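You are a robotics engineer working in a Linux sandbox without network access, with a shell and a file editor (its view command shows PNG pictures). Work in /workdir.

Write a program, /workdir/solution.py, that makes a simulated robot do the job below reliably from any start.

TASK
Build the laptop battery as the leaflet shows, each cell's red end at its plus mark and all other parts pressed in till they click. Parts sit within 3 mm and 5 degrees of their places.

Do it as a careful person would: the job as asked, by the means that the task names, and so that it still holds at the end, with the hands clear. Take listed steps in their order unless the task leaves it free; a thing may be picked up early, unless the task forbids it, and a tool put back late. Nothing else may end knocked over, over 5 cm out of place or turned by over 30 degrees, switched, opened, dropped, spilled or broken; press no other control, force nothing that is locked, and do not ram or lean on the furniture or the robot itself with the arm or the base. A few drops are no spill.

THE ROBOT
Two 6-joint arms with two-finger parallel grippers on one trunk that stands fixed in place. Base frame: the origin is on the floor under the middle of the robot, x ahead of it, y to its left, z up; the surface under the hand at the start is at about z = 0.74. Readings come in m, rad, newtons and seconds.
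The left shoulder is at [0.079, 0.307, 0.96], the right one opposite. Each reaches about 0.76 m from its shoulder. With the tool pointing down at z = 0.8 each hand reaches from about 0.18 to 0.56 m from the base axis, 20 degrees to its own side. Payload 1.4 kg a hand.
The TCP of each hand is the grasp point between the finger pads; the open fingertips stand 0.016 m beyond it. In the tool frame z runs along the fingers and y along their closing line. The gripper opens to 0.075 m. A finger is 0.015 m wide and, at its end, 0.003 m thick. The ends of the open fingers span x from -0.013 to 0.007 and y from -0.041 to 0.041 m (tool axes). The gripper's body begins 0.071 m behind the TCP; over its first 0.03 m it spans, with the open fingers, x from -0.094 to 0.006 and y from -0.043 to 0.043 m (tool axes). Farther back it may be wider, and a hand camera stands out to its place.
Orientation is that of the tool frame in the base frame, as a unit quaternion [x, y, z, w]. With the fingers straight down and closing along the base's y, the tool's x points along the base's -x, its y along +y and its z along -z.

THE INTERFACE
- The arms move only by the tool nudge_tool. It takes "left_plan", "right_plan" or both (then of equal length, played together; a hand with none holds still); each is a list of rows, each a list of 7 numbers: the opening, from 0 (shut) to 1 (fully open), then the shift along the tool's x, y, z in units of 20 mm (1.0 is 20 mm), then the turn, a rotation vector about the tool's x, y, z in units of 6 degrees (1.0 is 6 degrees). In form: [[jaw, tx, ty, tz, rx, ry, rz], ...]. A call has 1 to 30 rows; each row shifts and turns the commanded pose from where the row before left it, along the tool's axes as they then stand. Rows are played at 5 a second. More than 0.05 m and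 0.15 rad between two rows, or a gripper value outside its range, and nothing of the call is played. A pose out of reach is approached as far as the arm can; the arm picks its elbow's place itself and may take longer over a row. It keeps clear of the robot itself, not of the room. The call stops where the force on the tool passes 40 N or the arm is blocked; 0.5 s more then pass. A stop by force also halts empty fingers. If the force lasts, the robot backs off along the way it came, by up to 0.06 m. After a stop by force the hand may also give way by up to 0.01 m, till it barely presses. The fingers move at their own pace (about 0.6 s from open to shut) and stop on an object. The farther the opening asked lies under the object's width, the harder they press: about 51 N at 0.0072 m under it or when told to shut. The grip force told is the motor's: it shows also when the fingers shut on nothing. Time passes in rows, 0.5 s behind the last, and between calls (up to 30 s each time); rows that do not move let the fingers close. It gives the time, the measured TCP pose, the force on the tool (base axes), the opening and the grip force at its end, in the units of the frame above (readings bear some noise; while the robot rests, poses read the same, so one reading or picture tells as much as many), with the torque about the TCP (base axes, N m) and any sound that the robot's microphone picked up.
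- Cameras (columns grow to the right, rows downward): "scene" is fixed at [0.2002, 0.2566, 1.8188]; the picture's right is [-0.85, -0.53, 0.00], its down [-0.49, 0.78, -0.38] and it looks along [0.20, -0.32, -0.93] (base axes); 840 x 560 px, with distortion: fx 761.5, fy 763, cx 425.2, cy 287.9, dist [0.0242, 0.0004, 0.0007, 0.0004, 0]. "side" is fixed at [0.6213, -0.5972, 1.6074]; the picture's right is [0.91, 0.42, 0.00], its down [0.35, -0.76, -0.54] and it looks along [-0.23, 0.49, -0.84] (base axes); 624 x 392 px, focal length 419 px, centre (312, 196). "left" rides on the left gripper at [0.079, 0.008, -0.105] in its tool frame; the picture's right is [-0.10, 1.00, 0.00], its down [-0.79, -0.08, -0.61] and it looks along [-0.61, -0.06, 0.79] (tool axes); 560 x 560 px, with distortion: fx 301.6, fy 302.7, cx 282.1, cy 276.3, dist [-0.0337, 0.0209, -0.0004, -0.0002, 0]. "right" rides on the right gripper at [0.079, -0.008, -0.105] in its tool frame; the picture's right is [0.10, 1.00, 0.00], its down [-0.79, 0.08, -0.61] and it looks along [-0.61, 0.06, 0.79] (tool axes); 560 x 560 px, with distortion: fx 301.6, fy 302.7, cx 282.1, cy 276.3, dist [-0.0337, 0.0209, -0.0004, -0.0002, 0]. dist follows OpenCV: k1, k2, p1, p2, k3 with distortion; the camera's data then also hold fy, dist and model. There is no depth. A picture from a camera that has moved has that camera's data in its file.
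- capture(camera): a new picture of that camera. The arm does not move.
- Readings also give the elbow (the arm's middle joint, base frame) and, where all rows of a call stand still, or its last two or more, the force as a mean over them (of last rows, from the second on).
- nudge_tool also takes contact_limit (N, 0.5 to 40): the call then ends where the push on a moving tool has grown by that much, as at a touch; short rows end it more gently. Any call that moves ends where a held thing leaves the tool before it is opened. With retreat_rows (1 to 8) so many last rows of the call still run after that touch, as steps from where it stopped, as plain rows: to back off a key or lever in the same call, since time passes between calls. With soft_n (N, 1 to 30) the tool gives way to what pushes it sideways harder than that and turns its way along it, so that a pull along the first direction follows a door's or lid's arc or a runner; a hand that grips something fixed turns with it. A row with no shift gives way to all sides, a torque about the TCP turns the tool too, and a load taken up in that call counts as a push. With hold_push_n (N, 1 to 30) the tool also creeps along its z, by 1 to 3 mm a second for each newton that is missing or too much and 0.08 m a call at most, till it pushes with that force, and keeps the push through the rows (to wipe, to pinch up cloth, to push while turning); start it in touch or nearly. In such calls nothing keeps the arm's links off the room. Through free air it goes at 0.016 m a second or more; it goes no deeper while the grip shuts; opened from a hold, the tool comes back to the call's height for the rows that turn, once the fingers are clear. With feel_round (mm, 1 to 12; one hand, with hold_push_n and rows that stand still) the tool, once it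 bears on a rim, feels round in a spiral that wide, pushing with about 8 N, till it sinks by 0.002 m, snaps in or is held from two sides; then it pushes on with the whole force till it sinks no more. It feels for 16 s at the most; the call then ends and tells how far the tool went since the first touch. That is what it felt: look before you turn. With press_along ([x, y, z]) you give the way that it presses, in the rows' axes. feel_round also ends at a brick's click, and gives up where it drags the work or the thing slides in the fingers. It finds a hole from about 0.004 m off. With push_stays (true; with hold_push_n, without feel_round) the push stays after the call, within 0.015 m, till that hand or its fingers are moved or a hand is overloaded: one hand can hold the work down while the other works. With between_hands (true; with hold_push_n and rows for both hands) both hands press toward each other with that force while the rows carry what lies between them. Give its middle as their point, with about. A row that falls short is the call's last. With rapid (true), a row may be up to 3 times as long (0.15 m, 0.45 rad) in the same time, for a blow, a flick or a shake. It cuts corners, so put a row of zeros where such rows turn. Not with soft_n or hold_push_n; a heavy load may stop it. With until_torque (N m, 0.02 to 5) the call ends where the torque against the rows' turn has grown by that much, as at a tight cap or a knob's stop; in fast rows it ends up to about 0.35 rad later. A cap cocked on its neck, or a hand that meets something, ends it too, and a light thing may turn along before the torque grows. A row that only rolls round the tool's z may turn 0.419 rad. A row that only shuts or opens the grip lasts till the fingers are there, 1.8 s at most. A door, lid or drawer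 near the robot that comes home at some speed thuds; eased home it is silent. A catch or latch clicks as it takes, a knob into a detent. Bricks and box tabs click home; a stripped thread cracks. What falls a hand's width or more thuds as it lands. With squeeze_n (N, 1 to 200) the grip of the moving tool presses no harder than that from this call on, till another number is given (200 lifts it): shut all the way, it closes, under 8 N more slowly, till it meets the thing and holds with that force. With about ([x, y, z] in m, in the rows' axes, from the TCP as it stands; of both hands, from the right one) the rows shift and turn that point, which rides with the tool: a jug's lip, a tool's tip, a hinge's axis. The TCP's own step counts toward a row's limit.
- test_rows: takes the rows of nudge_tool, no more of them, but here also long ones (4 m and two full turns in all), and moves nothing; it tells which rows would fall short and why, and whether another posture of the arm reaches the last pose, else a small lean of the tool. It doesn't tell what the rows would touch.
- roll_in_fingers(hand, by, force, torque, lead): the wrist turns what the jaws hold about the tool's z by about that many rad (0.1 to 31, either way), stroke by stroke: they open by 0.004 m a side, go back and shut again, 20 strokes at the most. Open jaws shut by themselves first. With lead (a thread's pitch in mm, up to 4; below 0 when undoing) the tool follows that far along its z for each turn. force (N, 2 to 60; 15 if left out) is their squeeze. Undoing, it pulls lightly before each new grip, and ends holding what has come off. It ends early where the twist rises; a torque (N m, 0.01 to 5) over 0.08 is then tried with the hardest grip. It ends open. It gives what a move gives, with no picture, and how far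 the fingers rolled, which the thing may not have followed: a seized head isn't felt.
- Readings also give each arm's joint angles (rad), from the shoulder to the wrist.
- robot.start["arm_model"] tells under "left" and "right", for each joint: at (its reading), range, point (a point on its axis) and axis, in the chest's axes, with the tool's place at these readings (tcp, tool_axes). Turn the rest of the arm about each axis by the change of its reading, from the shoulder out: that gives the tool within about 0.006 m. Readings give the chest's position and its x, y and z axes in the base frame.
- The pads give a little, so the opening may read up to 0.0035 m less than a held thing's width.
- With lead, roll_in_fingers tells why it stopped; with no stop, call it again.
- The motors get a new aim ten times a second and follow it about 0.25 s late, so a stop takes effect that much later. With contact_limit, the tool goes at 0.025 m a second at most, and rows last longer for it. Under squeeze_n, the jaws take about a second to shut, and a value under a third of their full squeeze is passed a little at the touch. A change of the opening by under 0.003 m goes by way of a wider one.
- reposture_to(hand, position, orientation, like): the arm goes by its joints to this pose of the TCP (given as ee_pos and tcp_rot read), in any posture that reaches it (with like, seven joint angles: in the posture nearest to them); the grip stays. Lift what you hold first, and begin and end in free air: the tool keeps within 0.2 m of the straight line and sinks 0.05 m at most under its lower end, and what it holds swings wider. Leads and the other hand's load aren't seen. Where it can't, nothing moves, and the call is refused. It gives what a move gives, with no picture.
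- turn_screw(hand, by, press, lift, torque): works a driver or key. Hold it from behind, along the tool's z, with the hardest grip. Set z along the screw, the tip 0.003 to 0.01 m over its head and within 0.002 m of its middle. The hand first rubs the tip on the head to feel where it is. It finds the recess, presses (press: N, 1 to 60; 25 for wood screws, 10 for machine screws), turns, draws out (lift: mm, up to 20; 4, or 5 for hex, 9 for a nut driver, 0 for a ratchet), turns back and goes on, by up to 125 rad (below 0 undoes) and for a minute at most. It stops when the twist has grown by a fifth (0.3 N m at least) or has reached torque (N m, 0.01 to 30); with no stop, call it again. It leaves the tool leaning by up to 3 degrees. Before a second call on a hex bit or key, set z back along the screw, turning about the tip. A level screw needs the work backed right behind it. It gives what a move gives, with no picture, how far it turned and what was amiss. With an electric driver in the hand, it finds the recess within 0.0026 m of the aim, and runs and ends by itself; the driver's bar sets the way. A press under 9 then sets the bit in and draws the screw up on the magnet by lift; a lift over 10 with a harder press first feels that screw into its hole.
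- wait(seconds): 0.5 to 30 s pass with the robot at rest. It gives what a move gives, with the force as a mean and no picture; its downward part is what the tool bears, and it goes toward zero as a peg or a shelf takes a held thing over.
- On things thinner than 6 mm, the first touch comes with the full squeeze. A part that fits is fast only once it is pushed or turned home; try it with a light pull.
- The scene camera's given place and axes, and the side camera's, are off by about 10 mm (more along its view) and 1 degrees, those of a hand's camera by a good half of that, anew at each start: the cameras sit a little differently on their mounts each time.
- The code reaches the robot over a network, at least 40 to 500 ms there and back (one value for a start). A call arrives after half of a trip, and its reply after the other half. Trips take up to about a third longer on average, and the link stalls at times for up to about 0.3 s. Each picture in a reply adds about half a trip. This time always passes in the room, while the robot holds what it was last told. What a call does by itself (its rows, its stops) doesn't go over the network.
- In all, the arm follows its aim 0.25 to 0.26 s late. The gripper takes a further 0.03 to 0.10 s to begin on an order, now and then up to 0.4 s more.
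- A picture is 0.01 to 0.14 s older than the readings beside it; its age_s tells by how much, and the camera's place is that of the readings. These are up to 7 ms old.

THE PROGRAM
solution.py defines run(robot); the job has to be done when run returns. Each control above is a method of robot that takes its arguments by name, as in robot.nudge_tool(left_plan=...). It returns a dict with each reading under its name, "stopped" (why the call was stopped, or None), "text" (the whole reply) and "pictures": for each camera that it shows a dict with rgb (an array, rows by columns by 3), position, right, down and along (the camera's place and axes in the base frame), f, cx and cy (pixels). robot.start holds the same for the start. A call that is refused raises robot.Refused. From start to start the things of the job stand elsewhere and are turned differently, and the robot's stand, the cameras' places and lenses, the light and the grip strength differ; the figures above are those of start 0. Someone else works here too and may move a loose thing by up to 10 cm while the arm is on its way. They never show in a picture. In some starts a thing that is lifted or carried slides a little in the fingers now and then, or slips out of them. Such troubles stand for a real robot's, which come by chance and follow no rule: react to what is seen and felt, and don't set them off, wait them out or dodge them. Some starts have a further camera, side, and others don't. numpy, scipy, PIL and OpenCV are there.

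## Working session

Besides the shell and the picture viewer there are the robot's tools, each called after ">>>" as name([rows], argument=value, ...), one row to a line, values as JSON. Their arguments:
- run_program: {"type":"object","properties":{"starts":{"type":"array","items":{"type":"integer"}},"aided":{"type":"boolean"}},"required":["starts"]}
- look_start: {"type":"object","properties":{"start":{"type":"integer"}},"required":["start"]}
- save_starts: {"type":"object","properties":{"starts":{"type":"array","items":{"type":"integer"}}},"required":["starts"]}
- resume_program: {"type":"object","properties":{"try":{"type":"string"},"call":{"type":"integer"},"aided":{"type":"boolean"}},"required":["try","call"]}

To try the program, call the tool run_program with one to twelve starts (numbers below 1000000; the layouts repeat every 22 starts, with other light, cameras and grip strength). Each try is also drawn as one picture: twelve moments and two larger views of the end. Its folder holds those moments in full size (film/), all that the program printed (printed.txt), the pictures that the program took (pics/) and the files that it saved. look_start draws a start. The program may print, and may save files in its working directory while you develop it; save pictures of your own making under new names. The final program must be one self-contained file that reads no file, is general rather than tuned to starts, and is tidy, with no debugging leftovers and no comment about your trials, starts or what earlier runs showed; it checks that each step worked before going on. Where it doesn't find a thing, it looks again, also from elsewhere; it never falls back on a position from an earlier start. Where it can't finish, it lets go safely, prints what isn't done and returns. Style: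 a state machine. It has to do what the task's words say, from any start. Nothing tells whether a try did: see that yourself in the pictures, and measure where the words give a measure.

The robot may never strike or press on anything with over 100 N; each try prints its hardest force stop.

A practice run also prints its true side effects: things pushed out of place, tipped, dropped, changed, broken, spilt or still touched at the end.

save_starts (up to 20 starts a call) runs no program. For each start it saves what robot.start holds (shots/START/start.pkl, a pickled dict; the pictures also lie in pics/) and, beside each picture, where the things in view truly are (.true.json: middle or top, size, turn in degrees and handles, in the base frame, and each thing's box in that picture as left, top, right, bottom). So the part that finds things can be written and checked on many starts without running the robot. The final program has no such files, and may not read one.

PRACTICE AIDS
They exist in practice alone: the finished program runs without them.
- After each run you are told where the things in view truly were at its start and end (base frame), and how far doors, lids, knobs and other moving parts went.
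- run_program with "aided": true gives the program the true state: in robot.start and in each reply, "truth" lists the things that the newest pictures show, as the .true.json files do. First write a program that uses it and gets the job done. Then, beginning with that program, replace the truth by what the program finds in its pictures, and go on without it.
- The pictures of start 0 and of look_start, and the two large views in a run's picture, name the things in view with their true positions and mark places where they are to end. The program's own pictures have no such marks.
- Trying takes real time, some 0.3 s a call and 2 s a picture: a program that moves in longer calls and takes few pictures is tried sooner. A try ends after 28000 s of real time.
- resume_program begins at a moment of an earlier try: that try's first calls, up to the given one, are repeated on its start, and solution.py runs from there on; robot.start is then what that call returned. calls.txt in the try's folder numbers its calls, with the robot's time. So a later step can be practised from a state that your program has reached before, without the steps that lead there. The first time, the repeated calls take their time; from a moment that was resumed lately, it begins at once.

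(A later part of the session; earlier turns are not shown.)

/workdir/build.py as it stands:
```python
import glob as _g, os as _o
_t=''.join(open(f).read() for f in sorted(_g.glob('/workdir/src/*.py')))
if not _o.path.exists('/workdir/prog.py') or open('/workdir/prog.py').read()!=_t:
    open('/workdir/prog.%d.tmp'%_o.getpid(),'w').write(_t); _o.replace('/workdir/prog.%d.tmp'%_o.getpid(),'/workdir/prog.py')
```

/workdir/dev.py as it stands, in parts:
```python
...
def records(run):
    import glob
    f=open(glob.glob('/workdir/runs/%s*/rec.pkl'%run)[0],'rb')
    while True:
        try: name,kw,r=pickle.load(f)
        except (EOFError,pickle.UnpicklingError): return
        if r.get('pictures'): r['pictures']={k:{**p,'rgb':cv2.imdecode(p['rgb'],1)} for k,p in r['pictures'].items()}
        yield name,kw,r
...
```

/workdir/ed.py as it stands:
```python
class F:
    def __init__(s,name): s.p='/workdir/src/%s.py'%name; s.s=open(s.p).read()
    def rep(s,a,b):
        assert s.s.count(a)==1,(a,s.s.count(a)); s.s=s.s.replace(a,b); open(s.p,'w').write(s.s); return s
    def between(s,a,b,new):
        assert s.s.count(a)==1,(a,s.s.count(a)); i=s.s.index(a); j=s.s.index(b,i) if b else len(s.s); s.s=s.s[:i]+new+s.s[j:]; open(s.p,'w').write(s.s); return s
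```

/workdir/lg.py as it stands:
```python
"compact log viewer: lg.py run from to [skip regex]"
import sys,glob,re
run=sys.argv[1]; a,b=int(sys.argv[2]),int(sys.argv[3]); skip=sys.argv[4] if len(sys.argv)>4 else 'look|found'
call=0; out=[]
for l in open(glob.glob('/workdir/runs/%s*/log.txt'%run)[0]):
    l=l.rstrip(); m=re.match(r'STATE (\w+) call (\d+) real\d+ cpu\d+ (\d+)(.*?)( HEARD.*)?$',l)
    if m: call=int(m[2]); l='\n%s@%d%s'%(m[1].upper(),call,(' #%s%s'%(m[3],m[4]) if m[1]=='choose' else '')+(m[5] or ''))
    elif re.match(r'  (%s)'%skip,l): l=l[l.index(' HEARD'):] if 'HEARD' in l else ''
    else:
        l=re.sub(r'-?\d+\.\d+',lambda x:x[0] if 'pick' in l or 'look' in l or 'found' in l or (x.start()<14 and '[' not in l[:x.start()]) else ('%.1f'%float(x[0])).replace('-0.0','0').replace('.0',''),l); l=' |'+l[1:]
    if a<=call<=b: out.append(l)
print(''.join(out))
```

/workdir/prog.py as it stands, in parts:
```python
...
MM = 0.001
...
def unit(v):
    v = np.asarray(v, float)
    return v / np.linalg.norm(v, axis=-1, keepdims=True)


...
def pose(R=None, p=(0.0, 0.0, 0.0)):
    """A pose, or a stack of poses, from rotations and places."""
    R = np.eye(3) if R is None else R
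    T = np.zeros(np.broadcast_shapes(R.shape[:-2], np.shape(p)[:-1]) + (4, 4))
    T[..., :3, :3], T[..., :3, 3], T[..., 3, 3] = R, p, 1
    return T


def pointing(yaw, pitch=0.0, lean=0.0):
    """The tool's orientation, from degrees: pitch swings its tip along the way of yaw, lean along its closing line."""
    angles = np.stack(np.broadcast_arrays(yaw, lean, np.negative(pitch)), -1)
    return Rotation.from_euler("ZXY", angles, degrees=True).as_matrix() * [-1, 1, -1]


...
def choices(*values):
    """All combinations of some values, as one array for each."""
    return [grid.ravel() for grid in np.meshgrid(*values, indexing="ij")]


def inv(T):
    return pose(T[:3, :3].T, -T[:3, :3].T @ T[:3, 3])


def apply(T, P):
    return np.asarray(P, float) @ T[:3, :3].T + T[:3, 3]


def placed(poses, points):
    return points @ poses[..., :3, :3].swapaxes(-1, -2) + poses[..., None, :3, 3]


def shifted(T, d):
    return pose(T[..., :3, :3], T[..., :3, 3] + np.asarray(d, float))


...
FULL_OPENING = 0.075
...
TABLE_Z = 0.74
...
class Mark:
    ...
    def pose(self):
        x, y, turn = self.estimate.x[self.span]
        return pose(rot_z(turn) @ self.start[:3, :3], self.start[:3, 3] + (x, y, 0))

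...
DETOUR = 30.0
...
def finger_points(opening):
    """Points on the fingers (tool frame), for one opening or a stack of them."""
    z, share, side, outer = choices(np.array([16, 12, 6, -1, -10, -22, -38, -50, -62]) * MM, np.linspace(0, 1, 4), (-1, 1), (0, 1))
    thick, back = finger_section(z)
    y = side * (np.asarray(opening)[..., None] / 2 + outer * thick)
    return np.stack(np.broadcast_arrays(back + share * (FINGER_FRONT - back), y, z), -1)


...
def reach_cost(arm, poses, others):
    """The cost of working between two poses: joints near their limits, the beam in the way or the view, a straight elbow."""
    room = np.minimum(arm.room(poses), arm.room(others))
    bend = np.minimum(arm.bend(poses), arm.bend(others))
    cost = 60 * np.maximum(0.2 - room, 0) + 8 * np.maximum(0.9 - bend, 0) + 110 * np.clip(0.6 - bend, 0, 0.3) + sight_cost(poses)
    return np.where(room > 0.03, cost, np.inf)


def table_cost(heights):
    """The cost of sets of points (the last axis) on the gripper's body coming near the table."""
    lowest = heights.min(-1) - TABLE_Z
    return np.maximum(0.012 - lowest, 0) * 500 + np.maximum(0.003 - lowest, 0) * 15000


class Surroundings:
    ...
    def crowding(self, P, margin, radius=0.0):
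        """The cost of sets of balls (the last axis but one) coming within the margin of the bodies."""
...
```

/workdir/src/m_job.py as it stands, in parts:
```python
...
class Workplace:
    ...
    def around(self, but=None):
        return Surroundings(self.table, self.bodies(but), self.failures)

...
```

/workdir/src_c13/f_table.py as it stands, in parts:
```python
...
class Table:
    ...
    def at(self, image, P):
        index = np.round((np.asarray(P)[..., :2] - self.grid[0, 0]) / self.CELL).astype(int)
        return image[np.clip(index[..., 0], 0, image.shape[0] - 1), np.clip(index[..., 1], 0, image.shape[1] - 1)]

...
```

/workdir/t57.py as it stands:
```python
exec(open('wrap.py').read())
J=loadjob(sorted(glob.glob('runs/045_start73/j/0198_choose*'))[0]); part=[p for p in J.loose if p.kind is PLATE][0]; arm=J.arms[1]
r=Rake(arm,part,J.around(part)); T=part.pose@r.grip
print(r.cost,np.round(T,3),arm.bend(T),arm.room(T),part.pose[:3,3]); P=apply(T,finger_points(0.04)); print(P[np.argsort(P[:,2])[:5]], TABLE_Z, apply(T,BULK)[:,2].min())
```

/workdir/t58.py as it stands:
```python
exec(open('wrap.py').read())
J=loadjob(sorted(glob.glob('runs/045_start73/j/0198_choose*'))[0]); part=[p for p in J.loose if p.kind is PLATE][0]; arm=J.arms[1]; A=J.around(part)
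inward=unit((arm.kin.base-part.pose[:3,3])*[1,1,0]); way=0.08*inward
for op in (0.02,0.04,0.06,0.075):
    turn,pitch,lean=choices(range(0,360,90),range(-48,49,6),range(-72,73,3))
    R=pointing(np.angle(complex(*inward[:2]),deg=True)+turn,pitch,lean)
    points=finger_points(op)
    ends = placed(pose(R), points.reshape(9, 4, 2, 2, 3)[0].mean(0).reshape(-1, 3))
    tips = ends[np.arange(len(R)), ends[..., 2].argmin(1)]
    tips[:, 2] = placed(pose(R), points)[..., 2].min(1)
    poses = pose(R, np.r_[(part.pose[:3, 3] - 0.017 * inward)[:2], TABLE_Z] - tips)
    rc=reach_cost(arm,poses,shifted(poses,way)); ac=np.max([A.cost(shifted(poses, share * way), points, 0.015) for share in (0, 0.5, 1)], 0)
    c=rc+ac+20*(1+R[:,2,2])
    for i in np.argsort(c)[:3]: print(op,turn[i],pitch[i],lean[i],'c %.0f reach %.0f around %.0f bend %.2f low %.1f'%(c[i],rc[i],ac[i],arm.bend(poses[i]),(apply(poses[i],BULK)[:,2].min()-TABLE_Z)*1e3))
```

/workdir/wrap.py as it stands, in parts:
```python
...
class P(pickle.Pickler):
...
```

```bash
cd /workdir && cat >> t58.py <<'EOF'
i=np.argsort(c)[0]
for share in (0,0.5,1):
    T=shifted(poses[i],share*way)[None]; fingers,body=placed(T,points),placed(T,BULK); P=np.concatenate([fingers,body],-2); h=P[...,2]-TABLE_Z
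    print(share,'table',table_cost(body[...,2]-A.table.RACK*A.table.at(A.table.racks,body)),[ (w*np.clip(np.where(A.table.at(H,P)>0,A.table.at(H,P)+0.005-h,0).max(-1),0,0.04)) for H,w in ((A.table.heights,1000),(A.table.near_heights,300))],'fail',sum(12*np.exp(-((T-F)**2/[.3,.3,.3,.08**2]).sum((-1,-2))) for F in A.failures),A.crowding(fingers,0.015),A.crowding(body,3*MM,7*MM))
EOF
OMP_NUM_THREADS=1 python t58.py | tail -3; ls runs/047_start73/ runs/047_start73/film; cat src/f_table.py
```

```text
0 table [1.7126] [array([0.]), array([12.])] fail [4.3826] [0.] [0.]
0.5 table [2.4557] [array([0.8235]), array([2.3297])] fail [5.1013] [0.] [0.]
1 table [1.7126] [array([27.989]), array([11.3297])] fail [3.6014] [0.] [0.]
runs/047_start73/:
calls.txt
film
film.png
j
log.txt
o
pics
printed.txt
rec.pkl
solution.py

runs/047_start73/film:
00_0s.png
01_41s.png
02_84s.png
03_109s.png
04_186s.png
05_261s.png
06_371s.png
07_513s.png
08_710s.png
09_834s.png
10_978s.png
11_1085s.png


def covered(parts, places, margin):
    """Which places on the table lie under one of the parts, or within the margin of it."""
    hits = [(abs((places - part.pose[:2, 3]) @ part.pose[:2, :3]) < part.kind.size / 2 + margin).all(-1) for part in parts]
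    return np.any(hits, 0) if hits else np.zeros(places.shape[:-1], bool)


class Table:
    """Maps of what stays put: the mat, the low racks on it, and how high other things may stand."""

    CELL, RACK = 4 * MM, 4 * MM

    def __init__(self, views, jig):
        self.grid = area_grid(self.CELL)
        self.in_jig = apply(inv(jig), np.dstack([self.grid, 0 * self.grid[..., 0]]))[..., :2]
        colours = [likeness(cv2.blur(view.tone, (3, 3)), COLOURS["mat"], 0.1) for view in views]
        bare = self.opened(mosaic(views, colours, self.grid, TABLE_Z) > 0.25, 0.03)
        label = cv2.connectedComponents(np.uint8(self.grown(bare, 0.05)))[1]
        extent = self.in_jig[bare & (label == np.bincount(label[bare]).argmax())]
        self.mat = ((self.in_jig >= extent.min(0)) & (self.in_jig <= extent.max(0))).all(2)
        self.jig = (abs(self.in_jig - (0.005, 0)) < (0.041, 0.148)).all(2)
        self.beyond = self.in_jig[..., 0] < extent[:, 0].min() - 0.025
        self.grounds = []
        for view in views:
            pixels = np.stack(np.meshgrid(np.arange(2, view.width, 4), np.arange(2, view.height, 4)), -1)
            floor = apply(inv(jig), view.on_plane(pixels, TABLE_Z))[..., 0] < extent[:, 0].min() - 0.015
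            self.grounds.append(plain_ground(view) | cv2.resize(np.uint8(floor), (view.width, view.height)))
        self.bulky = self.jig | self.grown(self.opened(self.blocked(views, 0.0), 0.04), 0.004)
        pale = [np.float32((colour < 0.25) & (view.tone.min(2) > 9.5)) for view, colour in zip(views, colours)]
        pale = mosaic(views, pale, self.grid, TABLE_Z) > 0.5
        self.racks = self.opened(~self.grown(~self.grown(pale & self.mat & ~self.jig, 0.012), 0.012), 0.036)
        self.clutter, self.heights, self.near_heights = self.bulky, np.zeros(self.mat.shape), np.zeros(self.mat.shape)

    def disc(self, radius):
        return cv2.getStructuringElement(cv2.MORPH_ELLIPSE, (2 * round(radius / self.CELL) + 1,) * 2)

    def grown(self, image, radius):
        return cv2.dilate(np.float32(image), self.disc(radius)).astype(image.dtype)

    def opened(self, mask, width):
        return cv2.morphologyEx(np.uint8(mask), cv2.MORPH_OPEN, self.disc(width / 2)) > 0

    def at(self, image, P):
        index = np.round((np.asarray(P)[..., :2] - self.grid[0, 0]) / self.CELL).astype(int)
        return image[np.clip(index[..., 0], 0, image.shape[0] - 1), np.clip(index[..., 1], 0, image.shape[1] - 1)]

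    def blocked(self, views, height):
        """Where no view sees through to plain ground at that height."""
        free, seen = False, False
        for view, ground in zip(views, self.grounds):
            top, ok = from_above(view, self.grid, TABLE_Z + height, ground)
            free, seen = free | ok & (top > 0), seen | ok
        return seen & ~free

    def carve(self, views, bodies):
        """Work out the heights of all things but these bodies."""
        for view, ground in zip(views, self.grounds):
            for shape, T in bodies:
                corners = apply(T, shape.corners + np.sign(shape.corners - shape.corners.mean(0)) * 5 * MM)
                if (apply(inv(view.T), corners)[:, 2] > 0.05).all():
                    cv2.fillConvexPoly(ground, cv2.convexHull(np.int32(view.project(corners))), 1)
        self.clutter = self.blocked(views, 0.0)
        solid = self.opened(self.clutter & ~self.mat, 0.01)
        self.racks &= ~self.opened(self.clutter, 0.036)
        for height in np.arange(0.005, 0.16, 0.01):
            solid &= self.blocked(views, height)
            self.heights[solid] = height + 0.005
        self.heights, self.near_heights = self.grown(self.heights, 0.006), self.grown(self.heights, 0.018)
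        self.grounds = None

    def resting(self, kind, T):
        """T, at the height at which a part lies there."""
        along = apply(T, np.linspace(-0.4, 0.4, 5)[:, None] * [kind.size[0], 0, 0])
        raised = 0 if kind is LID else self.RACK * min(1.0, self.at(self.racks, along).mean() / 0.6)
        return pose(T[:3, :3], (*T[:2, 3], TABLE_Z + raised + abs(T[2, :3]) @ kind.size / 2))
```

View /workdir/runs/047_start73/film/11_1085s.png

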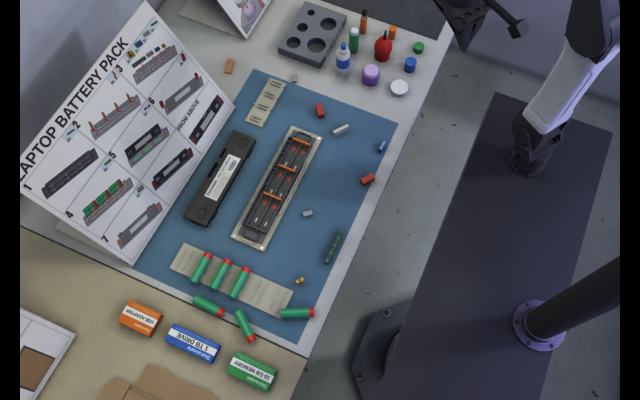

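```bash
cd /workdir && cat > e14.py <<'EOF'
from ed import F
F('k_plan').between('class Rake:','def free_spot','''class Rake:
    """The cheapest way for an arm to set a fingertip on the table behind a part and rake it toward its base."""

    opening, blind = FULL_OPENING, True

    def __init__(self, arm, part, around):
        self.arm, self.part = arm, part
        inward, points = unit((arm.kin.base - part.pose[:3, 3]) * [1, 1, 0]), finger_points(self.opening)
        slant, turn, pitch, lean = choices((-30, 0, 30), (-90, 90), range(-18, 19, 6), np.r_[-69:-44:3, 45:70:3, -30:31:15])
        R = pointing(np.angle(complex(*inward[:2]), deg=True) + turn, pitch, lean)
        ways = Rotation.from_euler("z", slant[:, None], degrees=True).apply(inward)
        ends = placed(pose(R), points[:16].reshape(4, 4, 3).mean(0))
        tips = np.c_[ends[np.arange(len(R)), ends[..., 2].argmin(1), :2], placed(pose(R), points)[..., 2].min(1)]
        behind = (part.kind.size / 2 / np.maximum(abs(ways @ part.pose[:3, :3]), 1e-3)).min(1, keepdims=True) + 9 * MM
        poses = pose(R, np.r_[part.pose[:2, 3], TABLE_Z] - behind * ways - tips)
        cost = 3 * DETOUR + 0.2 * abs(slant) + 20 * (1 + R[:, 2, 2]) + reach_cost(arm, poses, shifted(poses, 0.075 * ways))
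        cost += np.max([around.cost(shifted(poses, far * ways), points, 0.015) for far in (0, 0.04, 0.075)], 0)
        self.cost, self.grip, self.way = cost.min(), inv(part.pose) @ poses[cost.argmin()], 0.075 * ways[cost.argmin()]


''')
EOF
python e14.py; python build.py; echo 'print(r.way)' >> t57.py; sed -i 's/finger_points(0.04)/finger_points(0.075)/' t57.py; OMP_NUM_THREADS=1 python t57.py; echo "dict(truth=1,time=500,n=4,resume=('045_start73',198))" > opts.txt
```

```text
154.73446705589922 [[ 0.118 -0.406  0.906  0.775]
 [-0.989  0.03   0.142 -0.365]
 [-0.085 -0.914 -0.398  0.784]
 [ 0.     0.     0.     1.   ]] 0.42658289898464297 0.23528679360281618 [ 0.7542 -0.3506  0.7425]
[[ 0.7739 -0.3689  0.74  ]
 [ 0.7735 -0.3653  0.7403]
 [ 0.7731 -0.3617  0.7406]
 [ 0.7726 -0.3581  0.7409]
 [ 0.77   -0.3695  0.7409]] 0.74 0.7498119306073624
[-0.0621  0.0421  0.    ]
```

```bash
cd /workdir && python - <<'EOF'
from ed import F
f=F('k_plan')
f.rep("choices((-30, 0, 30), (-90, 90), range(-18, 19, 6), np.r_[-69:-44:3, 45:70:3, -30:31:15])","choices((-15, 0, 15), np.r_[-110:-69:10, 70:111:10], (-18, 0, 18), np.r_[-69:-44:3, 45:70:3, -30:31:15])")
f.rep("cost = 3 * DETOUR + 0.2 * abs(slant) + 20 * (1 + R[:, 2, 2]) + reach_cost(arm, poses, shifted(poses, 0.075 * ways))","cost = 3 * DETOUR + 0.2 * abs(slant) + 20 * (1 + R[:, 2, 2]) + reach_cost(arm, poses, shifted(poses, 0.07 * ways))")
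f.rep("for far in (0, 0.04, 0.075)], 0)","for far in (0, 0.035, 0.07)], 0)")
f.rep("0.075 * ways[cost.argmin()]","0.07 * ways[cost.argmin()]")
EOF
python build.py; OMP_NUM_THREADS=1 python t57.py
```

```text
149.17421487174133 [[ 0.102 -0.405  0.909  0.775]
 [-0.995 -0.041  0.093 -0.355]
 [ 0.    -0.914 -0.407  0.783]
 [ 0.     0.     0.     1.   ]] 0.43094060150483315 0.23964449612300637 [ 0.7542 -0.3506  0.7425]
[[ 0.7725 -0.3517  0.74  ]
 [ 0.7729 -0.3553  0.74  ]
 [ 0.7737 -0.3626  0.74  ]
 [ 0.7733 -0.3589  0.74  ]
 [ 0.7693 -0.3583  0.741 ]] 0.74 0.7507583932005824
[-0.0661  0.023   0.    ]
```

>>> resume_program(try="045_start73", call=198, aided=true)

```text
start 73: the program ran to its end; ended at 764 s after 269 calls; force stops 0; side effects: none; picture: runs/048_start73/film.png
truly, at the start (base frame, m): green cell middle [0.354, 0.132, 0.751], turned -153.0 degrees; green cell middle [0.435, 0.196, 0.749], turned 144.0 degrees; green cell middle [0.484, 0.125, 0.753], turned -90.0 degrees; green cell middle [0.526, 0.125, 0.753], turned -90.0 degrees; green cell middle [0.517, 0.191, 0.749], turned 177.0 degrees; green cell middle [0.568, 0.13, 0.753], turned -90.0 degrees; orange contact plate middle [0.352, -0.346, 0.749], turned 133.0 degrees; orange contact plate middle [0.385, -0.158, 0.749], turned 18.0 degrees; orange contact plate middle [0.448, -0.017, 0.749], turned 151.0 degrees; orange contact plate middle [0.765, -0.336, 0.749], turned 15.0 degrees; green protection board middle [0.344, -0.022, 0.748], turned 88.0 degrees; white connector block middle [0.441, -0.278, 0.749], turned -127.0 degrees; blue charge gauge middle [0.341, -0.277, 0.748], turned 85.0 degrees; yellow heat sensor middle [0.377, 0.073, 0.748], turned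 51.0 degrees; black battery lid middle [0.63, -0.065, 0.749], turned -90.0 degrees; red locking tab middle [0.505, -0.306, 0.748], turned 38.0 degrees
truly, at the end (base frame, m): green cell middle [0.354, 0.132, 0.751], turned -153.0 degrees; green cell middle [0.435, 0.196, 0.749], turned 144.0 degrees; green cell middle [0.484, 0.125, 0.753], turned -90.0 degrees; green cell middle [0.526, 0.125, 0.753], turned -90.0 degrees; green cell middle [0.517, 0.191, 0.749], turned 177.0 degrees; green cell middle [0.568, 0.13, 0.753], turned -90.0 degrees; orange contact plate middle [0.506, -0.207, 0.758], turned 90.0 degrees; orange contact plate middle [0.505, -0.135, 0.758], turned 90.0 degrees; orange contact plate middle [0.505, -0.064, 0.758], turned 90.0 degrees; orange contact plate middle [0.504, 0.008, 0.758], turned 91.0 degrees; green protection board middle [0.362, -0.015, 0.748], turned 89.0 degrees; white connector block middle [0.441, -0.278, 0.749], turned -127.0 degrees; blue charge gauge middle [0.341, -0.277, 0.748], turned 85.0 degrees; yellow heat sensor middle [0.377, 0.073, 0.748], turned 51.0 degrees; black battery lid middle [0.63, -0.065, 0.749], turned -90.0 degrees; red locking tab middle [0.505, -0.306, 0.748], turned 38.0 degrees
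dev stop
fitted 4 calls 467 real 320
```

```bash
cd /workdir && python lg.py 048 0 999 | cut -c1-420 | head -90
```

```text
CHOOSE@198 #3 contact plate | pick right 149 DRAG [0.754 -0.351 0.742] yaw 106 tilt 66 toolyaw -264 open 75.0 w 0.0 along -13
APPROACH@198 | locate 0.858 [-0.2 -1.1 -1.1 0.4 -0.1 0.4] | share 0.977
DRAW_NEAR@200 | landed [0.3 0.3 1.8] [0.5 0.2 1.2] | raked [-64 21.3 2.2] [3 -1.2 -0.3]
SEARCH@208
CHOOSE@213 #3 contact plate | pick right 132 STAGED [0.704 -0.333 0.742] yaw 106 tilt 48 toolyaw 16 open 52.0 w 40.0 along 0
APPROACH@213 | locate 0.85 [-0.4 -1 0.3 0.4 0.4 0.1] | share 0.981
GRIP@215 | gripped 0 [-0.9 0.3 -0.2 0 0 0.1]
LET_LIE@222
CHOOSE@224 #3 contact plate | pick right 143 STAGED [0.703 -0.333 0.742] yaw 106 tilt 48 toolyaw 11 open 54.3 w 40.0 along -0
APPROACH@224 | locate 0.798 [-14.7 -0.6 5.2 0.9 6.9 0.3] | share 0.959
CHOOSE@227 #3 contact plate | pick right 111 DRAG [0.712 -0.345 0.742] yaw 113 tilt 54 toolyaw -254 open 75.0 w 0.0 along -11
APPROACH@227 | locate 0.835 [0 -0.7 -0.5 1 0.7 0.7] | share 0.962
DRAW_NEAR@229 | landed [1.4 0.2 0.5] [-3.5 0.3 2.2] | raked [-66.2 4 3] [3.1 -0.3 0.8]
SEARCH@238
CHOOSE@243 #3 contact plate | pick right 87.3 STAGED [0.652 -0.344 0.742] yaw 112 tilt 48 toolyaw 17 open 54.3 w 40.0 along 0
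APPROACH@243 | locate 0.764 [-0.8 0.7 -0.6 -0.1 0.8 0.3] | share 0.899
GRIP@245 | gripped 0.0387 [-2.7 -1.1 -1 0.1 -0.4 -0.1]
LIFT@257 | lifted [-1.2 0.2 12.8] [-0.8 0.3 -0.3]
SET_DOWN@259 | hold 0.932 [0.7 0.1 0 0 0 -0.1] [985, 997] | astray 22.5 4.7 2.2 | lowered [-13.9 4 15 1.9 4.4 -0.5] F [-0.9 0.2 1.5] | opened
CHOOSE@269 #3 contact plate | pick right 16.6 direct [0.403 -0.145 0.749] yaw -120 tilt 30 toolyaw 60 open 17.0 w 5.0 along 0
APPROACH@269 | locate 0.706 [-2 0.5 -0.9 2 0.3 8.9] | share 0.823
GRIP@273 | locate 0.822 [-0.7 -0.3 -0.5 -1.2 0.1 0.6] | share 0.986 | gripped 0.004 [-0.8 -0.3 -0.7 0.1 -0.1 -0.1]
LIFT@280 | lifted [0.8 0.4 13.9] [0.3 -0.1 -1.4] | hold 0.939 [0.8 0.4 0 0.1 0 1.2] [11, 11]
CARRY@283 | hold 0.949 [-0.3 -0.3 0 0 0 0.3] [13, 10]
INSERT@287 | hold 0.921 [-0.2 0.1 0 0 0 0] [10, 9] | settled [0.2 0.1 11.1 -0.1 0.2 0] F [1.1 0.5 -0.7] | lowered [-3.6 -2.9 8.7 -0.7 0.9 0.1] F [-1.5 -1.5 1.5] | rub [0 -0.7 0] [-2.6 -2.4 8.3 -0.1 0.1 -0.2] F [-1.3 -0.8 2.5] | rub [0 -1.1 0] [-2.8 -2 8.2 -0.2 0.5 -0.1] F [0.9 0.7 2.4] | rub [0 -1.5 0] [-1.8 -1.1 8.1 -0.1 0.3 0] F [2 1.5 2.5] | rub [0 -1.9 0] [-0.3 1 7.7 0.1 0.2 -0.1] F [-0.2 1.7 2.3] | rub [0 -2.3 0
RELEASE@303 | opened
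CHECK@306 | inspect 0.601 [-4.4 0.2 1.8 1.2 0.5 -0.7]
PRESS@307 | tap 6 [-0.2 -0.3 -0.7] | tap 11 [-0.9 -0.7 -2] | tap 16 [-1.9 -1.1 -2.2] | tapped | inspect 0.193 [-4.1 0.3 2.3 2 0.6 -0.4] | tap 8 [-0.9 -0.7 -1.4] | tap 16 [-1.7 -1.1 -2.3] | tapped | inspect 0.245 [-3.5 0.5 1.9 2.2 0.3 0.1] | tap 8 [-1.1 -0.7 -1.1] | tap 16 [-2.5 -1.7 -2.5] | tapped | inspect 0.327 [-3.5 0.4 2.2 1.9 0.7 0.5] | tap 12 [-2.6 -1.1 -2.8] | tap 24 [-6 -3.2 -6.4] | tapped | inspect 0.267 [-3
JUDGE_WAY_UP@341
TAKE_BACK@342
CHOOSE@342 #3 contact plate | pick right 85.9 STAGED [0.494 -0.009 0.761] yaw 179 tilt 42 toolyaw -86 open 54.3 w 40.0 along 0
APPROACH@342 | locate 0.594 [0.4 0.1 1 0.3 1.5 -0.4] | share 0.748
GRIP@346 | locate 0.573 [0.6 0.4 -1.8 0.6 1.4 -0.4] | share 0.714 | gripped 0 [3.6 3.3 -3.5 -0.4 0.4 0.1]
LET_LIE@357
CHOOSE@359 #3 contact plate | pick right 97.5 STAGED [0.494 -0.009 0.761] yaw 179 tilt 30 toolyaw -1 open 17.0 w 5.0 along 0
APPROACH@359 | locate 0.631 [5.5 0.5 0.1 -0.9 0.3 -0.3] | share 0.85
GRIP@363 | locate 0.467 [4.2 -0.4 -1.5 -1.8 1 -0.5] | share 0.689 | gripped 0.0033 [-3.4 1.4 -0.4 -0.3 -0.2 0.3]
LIFT@373 | lifted [0.2 0.5 13.1] [1.2 1 -0.6] | hold 0.911 [-1.7 -0.4 0 0 0 -0.7] [16, 11]
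SET_DOWN@376 | hold 0.938 [-0.4 0.5 0 -0.1 0 -1] [11, 11] | lowered [-2.1 0.7 -2.6 0.2 -0.4 0] F [-1.2 -0.6 6.2] | opened
CHOOSE@385 #3 contact plate | pick right 80.8 STAGED [0.373 -0.151 0.749] yaw -121 tilt 42 toolyaw -211 open 52.0 w 40.0 along -0
APPROACH@385 | locate 0.682 [-3.5 -0.3 0.2 0.2 0.3 1.9] | share 0.902
GRIP@389 | locate 0.677 [0 -0.3 0.3 0.6 0.3 0.2] | share 0.89 | gripped 0.0388 [2.1 -4.1 -3.5 0.8 0.1 0.5]
LIFT@398 | lifted [0 -0.2 14.2] [0.1 0.6 -0.9] | hold 0.611 [0.3 0.1 0 0 0 0.3] [648, 654]
SET_DOWN@401 | hold 0.759 [1.1 0.3 0 0 0 0] [16, 16] | lowered [-0.1 2.5 1.3 -0.8 -0.3 0.3] F [-3.8 -0.5 3.7] | opened
CHOOSE@410 #3 contact plate | pick left 62 STAGED [0.412 -0.193 0.742] yaw 180 tilt 48 toolyaw -90 open 52.0 w 40.0 along -0
APPROACH@410 | locate 0.876 [-0.4 -0.9 -4.5 0.1 1.7 -0.5] | share 0.985
GRIP@414 | gripped 0.0388 [-0.2 0.4 -0.9 0.2 -0.3 0.1]
LIFT@422 | lifted [0.3 -0.5 14] [0.2 -0.8 -1.7]
SET_DOWN@424 | hold 0.899 [0 0.1 0 0 0 -0.1] [943, 942] | lowered [-7.1 -0.2 7 -0.3 1.5 0.2] F [-1.2 1.8 4.2] | opened
CHOOSE@433 #3 contact plate | pick left 14.3 direct [0.417 -0.001 0.749] yaw 120 tilt 24 toolyaw -60 open 17.0 w 5.0 along -0
APPROACH@433 | locate 0.849 [0.6 -0.1 -0.3 1.5 0.3 1.7] | share 1
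GRIP@437 | locate 0.82 [-0.5 0.1 -0.3 1.3 0 -0.1] | share 0.949 | gripped 0.0033 [-0.2 -0.2 -0.4 0 -0.1 0]
LIFT@444 | lifted [-1.4 0.9 12.8] [0.4 -0.1 -1.1] | hold 0.952 [-0.4 -0.1 0 0 0 -0.5] [16, 18]
CARRY@447 | hold 0.975 [-0.3 0 0 0 0 -0.1] [14, 13]
INSERT@451 | hold 0.898 [-0.2 0 0 0 0 0.2] [15, 12] | settled [0 0 10.9 -0.1 -0.1 0] F [-1.6 1.3 -0.6] | lowered [0.3 -0.2 3.5 0 0 0] F [-0.2 0.2 1.1] | lowered [-0.6 0.2 2.5 0.1 0.2 0] F [-1.7 1 1]
RELEASE@457 | opened
CHECK@460 | inspect 0.621 [-1.9 0.3 1.8 -0.6 -0.1 0.4]
PRESS@461 | tap 6 [0.5 -0.6 -0.3] HEARD snap | tapped
TICK_OFF@467
```

```bash
cd /workdir && echo "dict(truth=1,time=150,n=4,resume=('045_start73',180))" > opts.txt
```

```text
(no output)
```

>>> resume_program(try="045_start73", call=180, aided=true)

```text
start 73: the program ran to its end; ended at 502 s after 110 calls; force stops 0; side effects: none; picture: runs/049_start73/film.png
truly, at the start (base frame, m): green cell middle [0.354, 0.132, 0.751], turned -153.0 degrees; green cell middle [0.435, 0.196, 0.749], turned 144.0 degrees; green cell middle [0.484, 0.125, 0.753], turned -90.0 degrees; green cell middle [0.526, 0.125, 0.753], turned -90.0 degrees; green cell middle [0.517, 0.191, 0.749], turned 177.0 degrees; green cell middle [0.568, 0.13, 0.753], turned -90.0 degrees; orange contact plate middle [0.352, -0.346, 0.749], turned 133.0 degrees; orange contact plate middle [0.385, -0.158, 0.749], turned 18.0 degrees; orange contact plate middle [0.448, -0.017, 0.749], turned 151.0 degrees; orange contact plate middle [0.765, -0.336, 0.749], turned 15.0 degrees; green protection board middle [0.344, -0.022, 0.748], turned 88.0 degrees; white connector block middle [0.441, -0.278, 0.749], turned -127.0 degrees; blue charge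 gauge middle [0.341, -0.277, 0.748], turned 85.0 degrees; yellow heat sensor middle [0.377, 0.073, 0.748], turned 51.0 degrees; black battery lid middle [0.63, -0.065, 0.749], turned -90.0 degrees; red locking tab middle [0.505, -0.306, 0.748], turned 38.0 degrees
truly, at the end (base frame, m): green cell middle [0.354, 0.132, 0.751], turned -153.0 degrees; green cell middle [0.435, 0.196, 0.749], turned 144.0 degrees; green cell middle [0.484, 0.125, 0.753], turned -90.0 degrees; green cell middle [0.526, 0.125, 0.753], turned -90.0 degrees; green cell middle [0.517, 0.191, 0.749], turned 177.0 degrees; green cell middle [0.568, 0.13, 0.753], turned -90.0 degrees; orange contact plate middle [0.505, -0.208, 0.758], turned 90.0 degrees; orange contact plate middle [0.505, -0.137, 0.758], turned 90.0 degrees; orange contact plate middle [0.505, -0.065, 0.758], turned 90.0 degrees; orange contact plate middle [0.412, -0.134, 0.749], turned 150.0 degrees; green protection board middle [0.355, -0.013, 0.748], turned 88.0 degrees; white connector block middle [0.441, -0.278, 0.749], turned -127.0 degrees; blue charge gauge middle [0.341, -0.277, 0.748], turned 85.0 degrees; yellow heat sensor middle [0.377, 0.073, 0.748], turned 51.0 degrees; black battery lid middle [0.63, -0.065, 0.749], turned -90.0 degrees; red locking tab middle [0.505, -0.306, 0.748], turned 38.0 degrees
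dev stop
fitted 3 calls 290 real 153
```

```bash
cd /workdir; python lg.py 049 0 999 | cut -c1-420 | head -50; python lg.py 045_start73 180 198 | cut -c1-400;  echo "dict(truth=1,time=500,n=16,resume=('045_start77',745))" > opts.txt
```

```text
CHOOSE@180 #3 contact plate | pick right 133 STAGED [0.750 -0.354 0.749] yaw 105 tilt 51 toolyaw -255 open 19.0 w 5.0 along -0
APPROACH@180 | locate 0.818 [1.2 -2.9 -2.2 -0.1 -0.6 0.1] | share 0.936
GRIP@184 | locate 0.794 [1.8 -2.6 -2.5 -0.1 -0.5 -0.4] | share 0.929 | gripped 0 [0.3 -5 -1.9 0.7 -0.1 -0.2]
LET_LIE@192
CHOOSE@194 #3 contact plate | pick right 148 STAGED [0.751 -0.354 0.749] yaw 105 tilt 51 toolyaw -250 open 21.2 w 5.0 along 0
APPROACH@194 | locate 0.868 [1.5 -16 -8.3 89.9 3.7 4.8] | share 0.985
CHOOSE@198 #3 contact plate | pick right 200 DRAG [0.765 -0.350 0.742] yaw 110 tilt 69 toolyaw -264 open 75.0 w 0.0 along -5
APPROACH@198 | locate 0.875 [1 -1.5 -1.1 0.3 -0.3 0.3] | share 0.974
DRAW_NEAR@201 | landed [1.1 0 4.1] [-3.3 -0.5 4] | raked [-64.6 -11.1 6.4] [2.8 0.6 0]
SEARCH@211
CHOOSE@216 #3 contact plate | pick right 113 DRAG [0.720 -0.357 0.742] yaw 111 tilt 57 toolyaw -255 open 75.0 w 0.0 along -10
APPROACH@216 | locate 0.884 [-0.5 -1.4 0.7 0.9 0.3 0.4] | share 0.981
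DRAW_NEAR@218 | landed [0.3 0.1 0.7] [-2.7 0.8 3] | raked [-66.6 5.6 3.2] [2.1 -0.2 0.1]
SEARCH@226
CHOOSE@231 #3 contact plate | pick right 114 STAGED [0.660 -0.354 0.742] yaw 115 tilt 48 toolyaw 25 open 52.0 w 40.0 along -0
APPROACH@231 | locate 0.872 [-1.4 1.2 -1.5 -0.5 -0.2 0.1] | share 0.97
GRIP@233 | astray 58.8 8.7 1.3 | astray 59.7 9 1.3 | JOLT Jolt('the arm does not get to its goal')
RECOVER@239
CHOOSE@240 #3 contact plate | pick right 128 STAGED [0.660 -0.355 0.742] yaw 115 tilt 42 toolyaw -40 open 37.5 w 18.0 along -0
APPROACH@240 | locate 0.852 [0.1 1.2 -1 0 -0.6 -0.4] | share 0.966
GRIP@244 | gripped 0.0164 [-0.5 -0.4 -0.3 0.3 -0.1 0.1]
LIFT@256 | lifted [0.3 0.1 13.9] [1.6 0.2 -0.8]
SET_DOWN@258 | hold 0.341 [-1.8 -0.4 0 0 0 0.1] [12, 20] | lowered [0.3 -1.6 1.3 0.3 0 0] F [-1.6 -0.8 3] | opened
CHOOSE@267 #3 contact plate | pick right 62 STAGED [0.410 -0.156 0.742] yaw 114 tilt 48 toolyaw 24 open 52.0 w 40.0 along 0
APPROACH@267 | locate 0.804 [-5.1 0.1 -0.4 -1.1 2.9 0] | share 0.955
GRIP@271 | gripped 0.0388 [0.1 0.4 -0.2 0 0 -0.2]
LIFT@279 | lifted [0.7 0.5 14.8] [0.9 0.1 -0.9]
SET_DOWN@281 | hold 0.888 [-2 -0.2 0 0 0 0] [10, 933] | lowered [-10.3 3.5 8.6 1.3 2.6 -0.1] F [-2.8 -1.9 7.3] | opened

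TICK_OFF@180
CHOOSE@180 #3 contact plate | pick right 132 STAGED [0.750 -0.354 0.749] yaw 105 tilt 51 toolyaw -250 open 21.2 w 5.0 along -0
APPROACH@180 | locate 0.834 [1.4 -2.8 -2.3 -0.3 -0.4 0.1] | share 0.94
GRIP@184 | locate 0.816 [1.4 -2.5 -2.7 -0.5 -0.4 -0.4] | share 0.929 | gripped 0 [0 -2.4 -1 0.3 0 -0.2]
LET_LIE@191
SEARCH@193
CHOOSE@198 #3 contact plate | pick
SEARCH@198
SEARCH_TABLE@198
```

```bash
cd /workdir && cat t47.py | head -20; grep -n "" runs/049_start73/calls.txt | sed -n 228,242p | cut -c1-330
```

```text
exec(open('wrap.py').read())
import re
run=sys.argv[1]; a,b=map(int,sys.argv[2:4])
J=loadjob(sorted(glob.glob('runs/%s/j/*'%run))[-1])
for i,(n,kw,r) in enumerate(records(run)):
    if i>b: break
    if i>=a and n!='capture':
        h='left' if 'left_plan' in kw or kw.get('hand')=='left' else 'right'; A=[x for x in J.arms if x.hand==h][0]
        q=np.array(r[h+'_joint angles'])[Kinematics.JOINTS]
        print(i,n[:5],h[0],len(kw.get(h+'_plan',[])),np.array(r[h+'_ee_pos']),q.round(2),'bend %.2f'%(q[2]-A.kin.straight),np.array(r[h+'_force']),(r['stopped'] or '')[:30],'REACH' if 'out of reach' in r['text'] else '')
228:228 389.7 s nudge_tool
229:229 389.8 s capture
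230:230 392.6 s nudge_tool
231:231 392.7 s capture
232:232 398.4 s nudge_tool
233:233 398.4 s capture
234:234 400.7 s nudge_tool
235:235 403.3 s nudge_tool
236:236 405.6 s nudge_tool
237:237 406.5 s reposture_to
238:238 408.2 s nudge_tool
239:239 409.1 s reposture_to
240:240 410.9 s nudge_tool
241:241 413.7 s nudge_tool
242:242 416.7 s nudge_tool
```

```bash
cd /workdir && cat dev.py | head -60
```

```text
import sys; sys.path.insert(0,'/workdir'); exec(open('/workdir/build.py').read())
import prog; from prog import *
import pickle,time
np.set_printoptions(precision=4,suppress=True,linewidth=160)
DOWN=np.diag([-1.,1,-1])
def tool(p,yaw=0,pitch=0,lean=0):
    return pose(pointing(yaw,pitch,lean),p)
NOM={'left':pose(rot([-0.4973,-0.548,1.6005]),[0.079,0.008,-0.1053]),'right':pose(rot([-0.5338,-0.4834,1.4137]),[0.079,-0.008,-0.1053])}
def overlay(v,bodies,scale=3,col=(255,255,0),gamma=0.6):
    im=cv2.resize((255*np.clip((v.tone**2-4)/255.,0,1)**gamma).astype(np.uint8),None,fx=scale,fy=scale,interpolation=cv2.INTER_CUBIC)
    for sh,T in bodies:
        X=apply(T,sh.edges(apply(inv(T),v.T[:3,3]))[0]); C=apply(inv(v.T),X); uv=v.pixels(C); k=np.nonzero(v.clear(uv)&(C[:,2]>0.02))[0]
        if len(k)==0: continue
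        k=k[cast(v,bodies,C[k]/C[k,2:])[0]>C[k,2]-0.4*MM]
        for u in uv[k]: im[int((u[1]+.5)*scale),int((u[0]+.5)*scale)]=col
    return im
def sheet(ims,cols,name='v/a.png'):
    ims=list(ims)
    while len(ims)%cols: ims.append(ims[0]*0)
    cv2.imwrite('/workdir/'+name,np.vstack([np.hstack(ims[i:i+cols]) for i in range(0,len(ims),cols)])[...,::-1])
def shapefit(par,build,views,Ts,reaches,spread=None,fixed=(),others=None):
    from scipy.spatial import cKDTree
    keys=[k for k in par if k not in fixed]; x=np.array([par[k] for k in keys],float)
    for it,rng in enumerate(reaches):
        mk=lambda x:build({**par,**dict(zip(keys,x))})
        sh=Shape(mk(x)); b0=np.array([s[1:] for s in mk(x)],float).reshape(-1,3,2); dX=[]
        for j in range(len(x)):
            b=(np.sort(np.array([s[1:] for s in mk(x+np.eye(len(x))[j]*0.01)],float).reshape(-1,3,2),2)-np.sort(b0,2))/0.01*MM
            dX.append(b[sh.solid,:,0]+sh.share*(b[...,1]-b[...,0])[sh.solid])
        dX=np.array(dX); tree=cKDTree(sh.points); Js=[];Ss=[];Ms=[];shs=[]
        for n,v in enumerate(views):
            ot=others[n] if others else []
            if spread is not None and it>0:
                M,s_,_=fit_motion(v,[(sh,Ts[n])],ot,Ts[n],spread,[2,2]); Ts[n]=M@Ts[n]; shs.append(s_)
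            f=edge_matches(v,[(sh,Ts[n])],ot,rng,it>1,most=3000)
            if f is None: continue
            X,nr,shift,merit=f; k=tree.query(apply(inv(Ts[n]),X))[1]; uv=v.project(X)
            G=np.stack([((v.project(X+e*1e-5)-uv)*nr).sum(1)/1e-5 for e in Ts[n][:3,:3].T],1)
            Js.append(np.einsum('pkc,kc->kp',dX[:,k],G)); Ss.append(shift); Ms.append(merit)
        J=np.vstack(Js); S=np.vstack(Ss); Mt=np.vstack(Ms); d=np.zeros(len(x))
        for width in np.geomspace(rng/1.5,0.6,10):
            w=Mt*np.exp(-0.5*((S-(J@d)[:,None])/width)**2); w/=w.sum(1,keepdims=True)+0.15
            H=(J*w.sum(1)[:,None]).T@J+np.eye(len(x))*2; d=np.linalg.solve(H,J.T@(w*S).sum(1))
        x+=d; it==len(reaches)-1 and print(len(J),round(w.sum(1).mean(),3),np.round(shs,2))
    out={**par,**{k:round(float(a),2) for k,a in zip(keys,x)}}; print(out); return out
class Rec:
    "records all replies for offline replay"
    def __init__(s,robot): s._r=robot; s.start=robot.start; s.Refused=robot.Refused; s.f=open('rec.pkl','wb'); s.n=0; s.sounds=[]; s.last=robot.start; s._put('start',{},robot.start)
    def _put(s,name,kw,r):
        r=dict(r)
        if r.get('pictures'): r['pictures']={k:{**p,'rgb':cv2.imencode('.jpg',np.ascontiguousarray(p['rgb']),[1,95])[1]} for k,p in r['pictures'].items()}
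        pickle.dump((name,kw,r),s.f); s.f.flush()
    def __getattr__(s,name):
        def call(**kw):
            r=getattr(s._r,name)(**kw); s.n+=1; s._put(name,kw,r); s.last=r; s.sounds+=[r['heard']] if r.get('heard') else []; return r
        return call
def records(run):
    import glob
    f=open(glob.glob('/workdir/runs/%s*/rec.pkl'%run)[0],'rb')
    while True:
```

```bash
cd /workdir && export OMP_NUM_THREADS=1; python t47.py 049_start73 52 62; python - <<'EOF'
exec(open('wrap.py').read())
for i,(n,kw,r) in enumerate(records('049_start73')):
    if i in (55,56,57): print(i,n,np.round(kw.get('right_plan',[]),2).tolist()[:12]); print(r['text'][:600])
EOF
```

```text
52 nudge r 8 [ 0.6092 -0.3331  0.8518] [-0.05  0.94  0.98  0.76  1.6   0.03] bend 0.74 [-1.7  0.1  0.3]  
54 nudge r 6 [ 0.6076 -0.333   0.8875] [-0.05  0.95  0.81  0.94  1.6   0.03] bend 0.57 [ 4.9  0.4 -0.9]  
55 nudge r 10 [ 0.6326 -0.358   0.8938] [-0.19  0.82  1.15  0.52  1.13 -0.46] bend 0.91 [ 2.7 -0.3 -1.1]  
56 nudge r 9 [ 0.6616 -0.3659  0.8298] [-0.2   0.92  1.31  0.1   1.14 -0.47] bend 1.07 [-0.6  0.6 10.2]  
57 repos r 0 [ 0.6634 -0.3651  0.8316] [-0.19  0.92  1.3   0.1   1.14 -0.48] bend 1.06 [-0.2  0.   0.2]  
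58 nudge r 6 [ 0.6625 -0.3648  0.8306] [-0.19  0.92  1.31  0.1   1.14 -0.47] bend 1.07 [ 2.4 -1.  10.3]  
59 repos r 0 [ 0.6646 -0.3644  0.8321] [-0.19  0.92  1.31  0.09  1.14 -0.48] bend 1.07 [ 0.7 -0.2  1.4]  
60 nudge r 6 [ 0.6659 -0.3653  0.8627] [-0.19  0.88  1.25  0.18  1.14 -0.48] bend 1.01 [ 0.4  0.  -0.5]  
61 nudge r 4 [ 0.6653 -0.3638  0.898 ] [-0.19  0.83  1.19  0.29  1.14 -0.48] bend 0.95 [-4.   1.2 -1.2]  
62 nudge r 12 [ 0.6148 -0.3171  0.9011] [0.   0.98 0.71 1.01 1.76 0.31] bend 0.47 [-2.4  0.5  0.1]  
55 nudge_tool [[0.69, -0.0, -0.03, 0.15, -0.36, -0.22, -0.35], [0.69, -0.23, -0.18, 0.13, -0.59, -0.39, -0.56], [0.69, -0.22, -0.21, 0.08, -0.55, -0.45, -0.59], [0.69, -0.21, -0.23, 0.04, -0.51, -0.5, -0.63], [0.69, -0.19, -0.24, -0.01, -0.46, -0.54, -0.66], [0.69, -0.17, -0.24, -0.06, -0.41, -0.57, -0.69], [0.69, -0.11, -0.16, -0.07, -0.25, -0.4, -0.48], [0.69, -0.02, -0.04, -0.02, -0.06, -0.1, -0.12], [0.69, 0.0, 0.0, 0.0, 0.0, 0.0, 0.0], [0.69, 0.0, 0.0, 0.0, 0.0, 0.0, 0.0]]
clock: 403.3
left_ee_pos: [0.243, 0.4426, 0.972]
left_tcp_rot: [-0.286, 0.958, 0.004, -0.018]
left_force: [-0.3, 0.3, 0.4]
left_mean force: [0.19, 0.17, -0.02]
left_moment: [0.02, 0.02, 0.03]
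left_opening: 0.075
left_gripper_force: 0.0
left_joint angles: [-0.637, 0.044, 0.0, 1.819, 1.311, 1.59, -0.056]
left_elbow: [0.0849, 0.3191, 1.2239]
right_ee_pos: [0.6326, -0.358, 0.8938]
right_tcp_rot: [-0.191, 0.906, 0.095, 0.366]
right_force: [2.7, -0.3, -1.1]
right_mean force: [2.28, -0.65, -0.04]
right_moment: [0.05, 0.04, -0.02]
right_opening: 0.0515
right_gripper_force: 0.1
right_joint angles: [-0.
56 nudge_tool [[0.69, 1.47, 0.08, 1.26, -0.12, 0.31, 0.16], [0.69, 0.59, 0.06, 0.62, -0.03, -0.02, 0.01], [0.69, 0.62, -0.02, 0.64, -0.0, -0.01, 0.0], [0.69, 0.66, -0.11, 0.6, 0.03, -0.01, 0.03], [0.69, 0.63, -0.03, 0.63, 0.0, -0.01, 0.0], [0.69, 0.63, -0.03, 0.63, 0.0, -0.01, -0.0], [0.69, 0.25, -0.01, 0.25, 0.0, -0.01, -0.0], [0.69, 0.0, 0.0, 0.0, 0.0, 0.0, 0.0], [0.69, 0.0, 0.0, 0.0, 0.0, 0.0, 0.0]]
clock: 405.6
left_ee_pos: [0.243, 0.4426, 0.972]
left_tcp_rot: [-0.286, 0.958, 0.004, -0.018]
left_force: [0.1, -0.2, 0.1]
left_mean force: [0.28, 0.37, 0.02]
left_moment: [-0.01, -0.01, 0.01]
left_opening: 0.075
left_gripper_force: 0.0
left_joint angles: [-0.639, 0.044, 0.0, 1.819, 1.311, 1.59, -0.056]
left_elbow: [0.0849, 0.3191, 1.2239]
right_ee_pos: [0.6616, -0.3659, 0.8298]
right_tcp_rot: [-0.207, 0.877, 0.061, 0.429]
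right_force: [-0.6, 0.6, 10.2]
right_mean force: [-0.88, 0.34, 10.64]
right_moment: [-0.64, 1.24, 0.05]
right_opening: 0.0515
right_gripper_force: 0.0
right_joint angles: [-
57 reposture_to []
clock: 406.5
left_ee_pos: [0.2428, 0.4427, 0.9718]
left_tcp_rot: [-0.286, 0.958, 0.004, -0.018]
left_force: [-0.2, -0.3, 0.8]
left_moment: [-0.05, -0.03, -0.02]
left_opening: 0.075
left_gripper_force: 0.0
left_joint angles: [-0.639, 0.044, 0.0, 1.819, 1.311, 1.59, -0.056]
left_elbow: [0.0849, 0.3191, 1.2239]
right_ee_pos: [0.6634, -0.3651, 0.8316]
right_tcp_rot: [-0.21, 0.875, 0.058, 0.433]
right_force: [-0.2, 0.0, 0.2]
right_moment: [-0.1, 0.11, 0.04]
right_opening: 0.0515
right_gripper_force: 0.1
right_joint angles: [-0.192, 0.918, 0.0, 1.304, 0.099, 1.138, -0.475]
right_elbow: [0.2849, -0.3
```

```bash
cd /workdir && python - <<'EOF'
from ed import F
f=F('k_plan')
f.rep("""        for heights, weight in ((self.table.heights, 1000), (self.table.near_heights, 300)):
            top = self.table.at(heights, P)
            cost += weight * np.clip(np.where(top > 0, top + 0.005 - height, 0).max(-1), 0, 0.04)
""","""        for heights, costs in ((self.table.heights, (0, 20, 100)), (self.table.near_heights, (0, 6, 15))):
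            top = self.table.at(heights, P)
            cost += np.interp(np.where(top > 0, top + 0.005 - height, 0).max(-1), (0, 0.02, 0.05), costs)
""")
EOF
python build.py; cat opts.txt
```

```text
dict(truth=1,time=500,n=16,resume=('045_start77',745))
```

>>> resume_program(try="045_start77", call=745, aided=true)

```text
start 77: the program ran to its end; ended at 1614 s after 349 calls; force stops 0; side effects: none; picture: runs/050_start77/film.png
truly, at the start (base frame, m): green cell middle [0.365, 0.028, 0.749], turned -40.0 degrees; green cell middle [0.436, 0.084, 0.749], turned 122.0 degrees; green cell middle [0.454, 0.195, 0.754], turned -151.0 degrees; green cell middle [0.526, 0.175, 0.753], turned -90.0 degrees; green cell middle [0.568, 0.196, 0.753], turned -90.0 degrees; green cell middle [0.63, 0.209, 0.753], turned 59.0 degrees; orange contact plate middle [0.568, -0.12, 0.749], turned 18.0 degrees; orange contact plate middle [0.415, -0.196, 0.749], turned -17.0 degrees; orange contact plate middle [0.461, -0.267, 0.749], turned -87.0 degrees; orange contact plate middle [0.725, -0.183, 0.749], turned 133.0 degrees; green protection board middle [0.339, 0.231, 0.748], turned -158.0 degrees; white connector block middle [0.421, -0.338, 0.749], turned 168.0 degrees; blue charge gauge middle [0.567, -0.245, 0.748], turned 84.0 degrees; yellow heat sensor middle [0.415, -0.12, 0.748], turned 16.0 degrees; black battery lid middle [0.648, -0.005, 0.749], turned -100.0 degrees; red locking tab middle [0.356, -0.137, 0.748], turned -121.0 degrees
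truly, at the end (base frame, m): green cell middle [0.517, -0.122, 0.758], turned -90.0 degrees; green cell middle [0.495, -0.122, 0.758], turned -90.0 degrees; green cell middle [0.516, 0.021, 0.758], turned -90.0 degrees; green cell middle [0.516, -0.051, 0.758], turned -90.0 degrees; green cell middle [0.494, -0.05, 0.758], turned -90.0 degrees; green cell middle [0.494, 0.022, 0.758], turned -90.0 degrees; orange contact plate middle [0.505, -0.015, 0.758], turned -90.0 degrees; orange contact plate middle [0.505, -0.086, 0.758], turned -90.0 degrees; orange contact plate middle [0.506, -0.158, 0.758], turned -89.0 degrees; orange contact plate middle [0.504, 0.057, 0.758], turned -90.0 degrees; green protection board middle [0.531, 0.014, 0.757], turned -90.0 degrees; white connector block middle [0.532, -0.056, 0.758], turned -89.0 degrees; blue charge gauge middle [0.532, -0.102, 0.758], turned 90.0 degrees; yellow heat sensor middle [0.532, -0.14, 0.758], turned -90.0 degrees; black battery lid middle [0.51, -0.05, 0.765], turned -90.0 degrees; red locking tab middle [0.426, -0.052, 0.747], turned -30.0 degrees
dev stop
fitted 15 calls 1094 real 500
```

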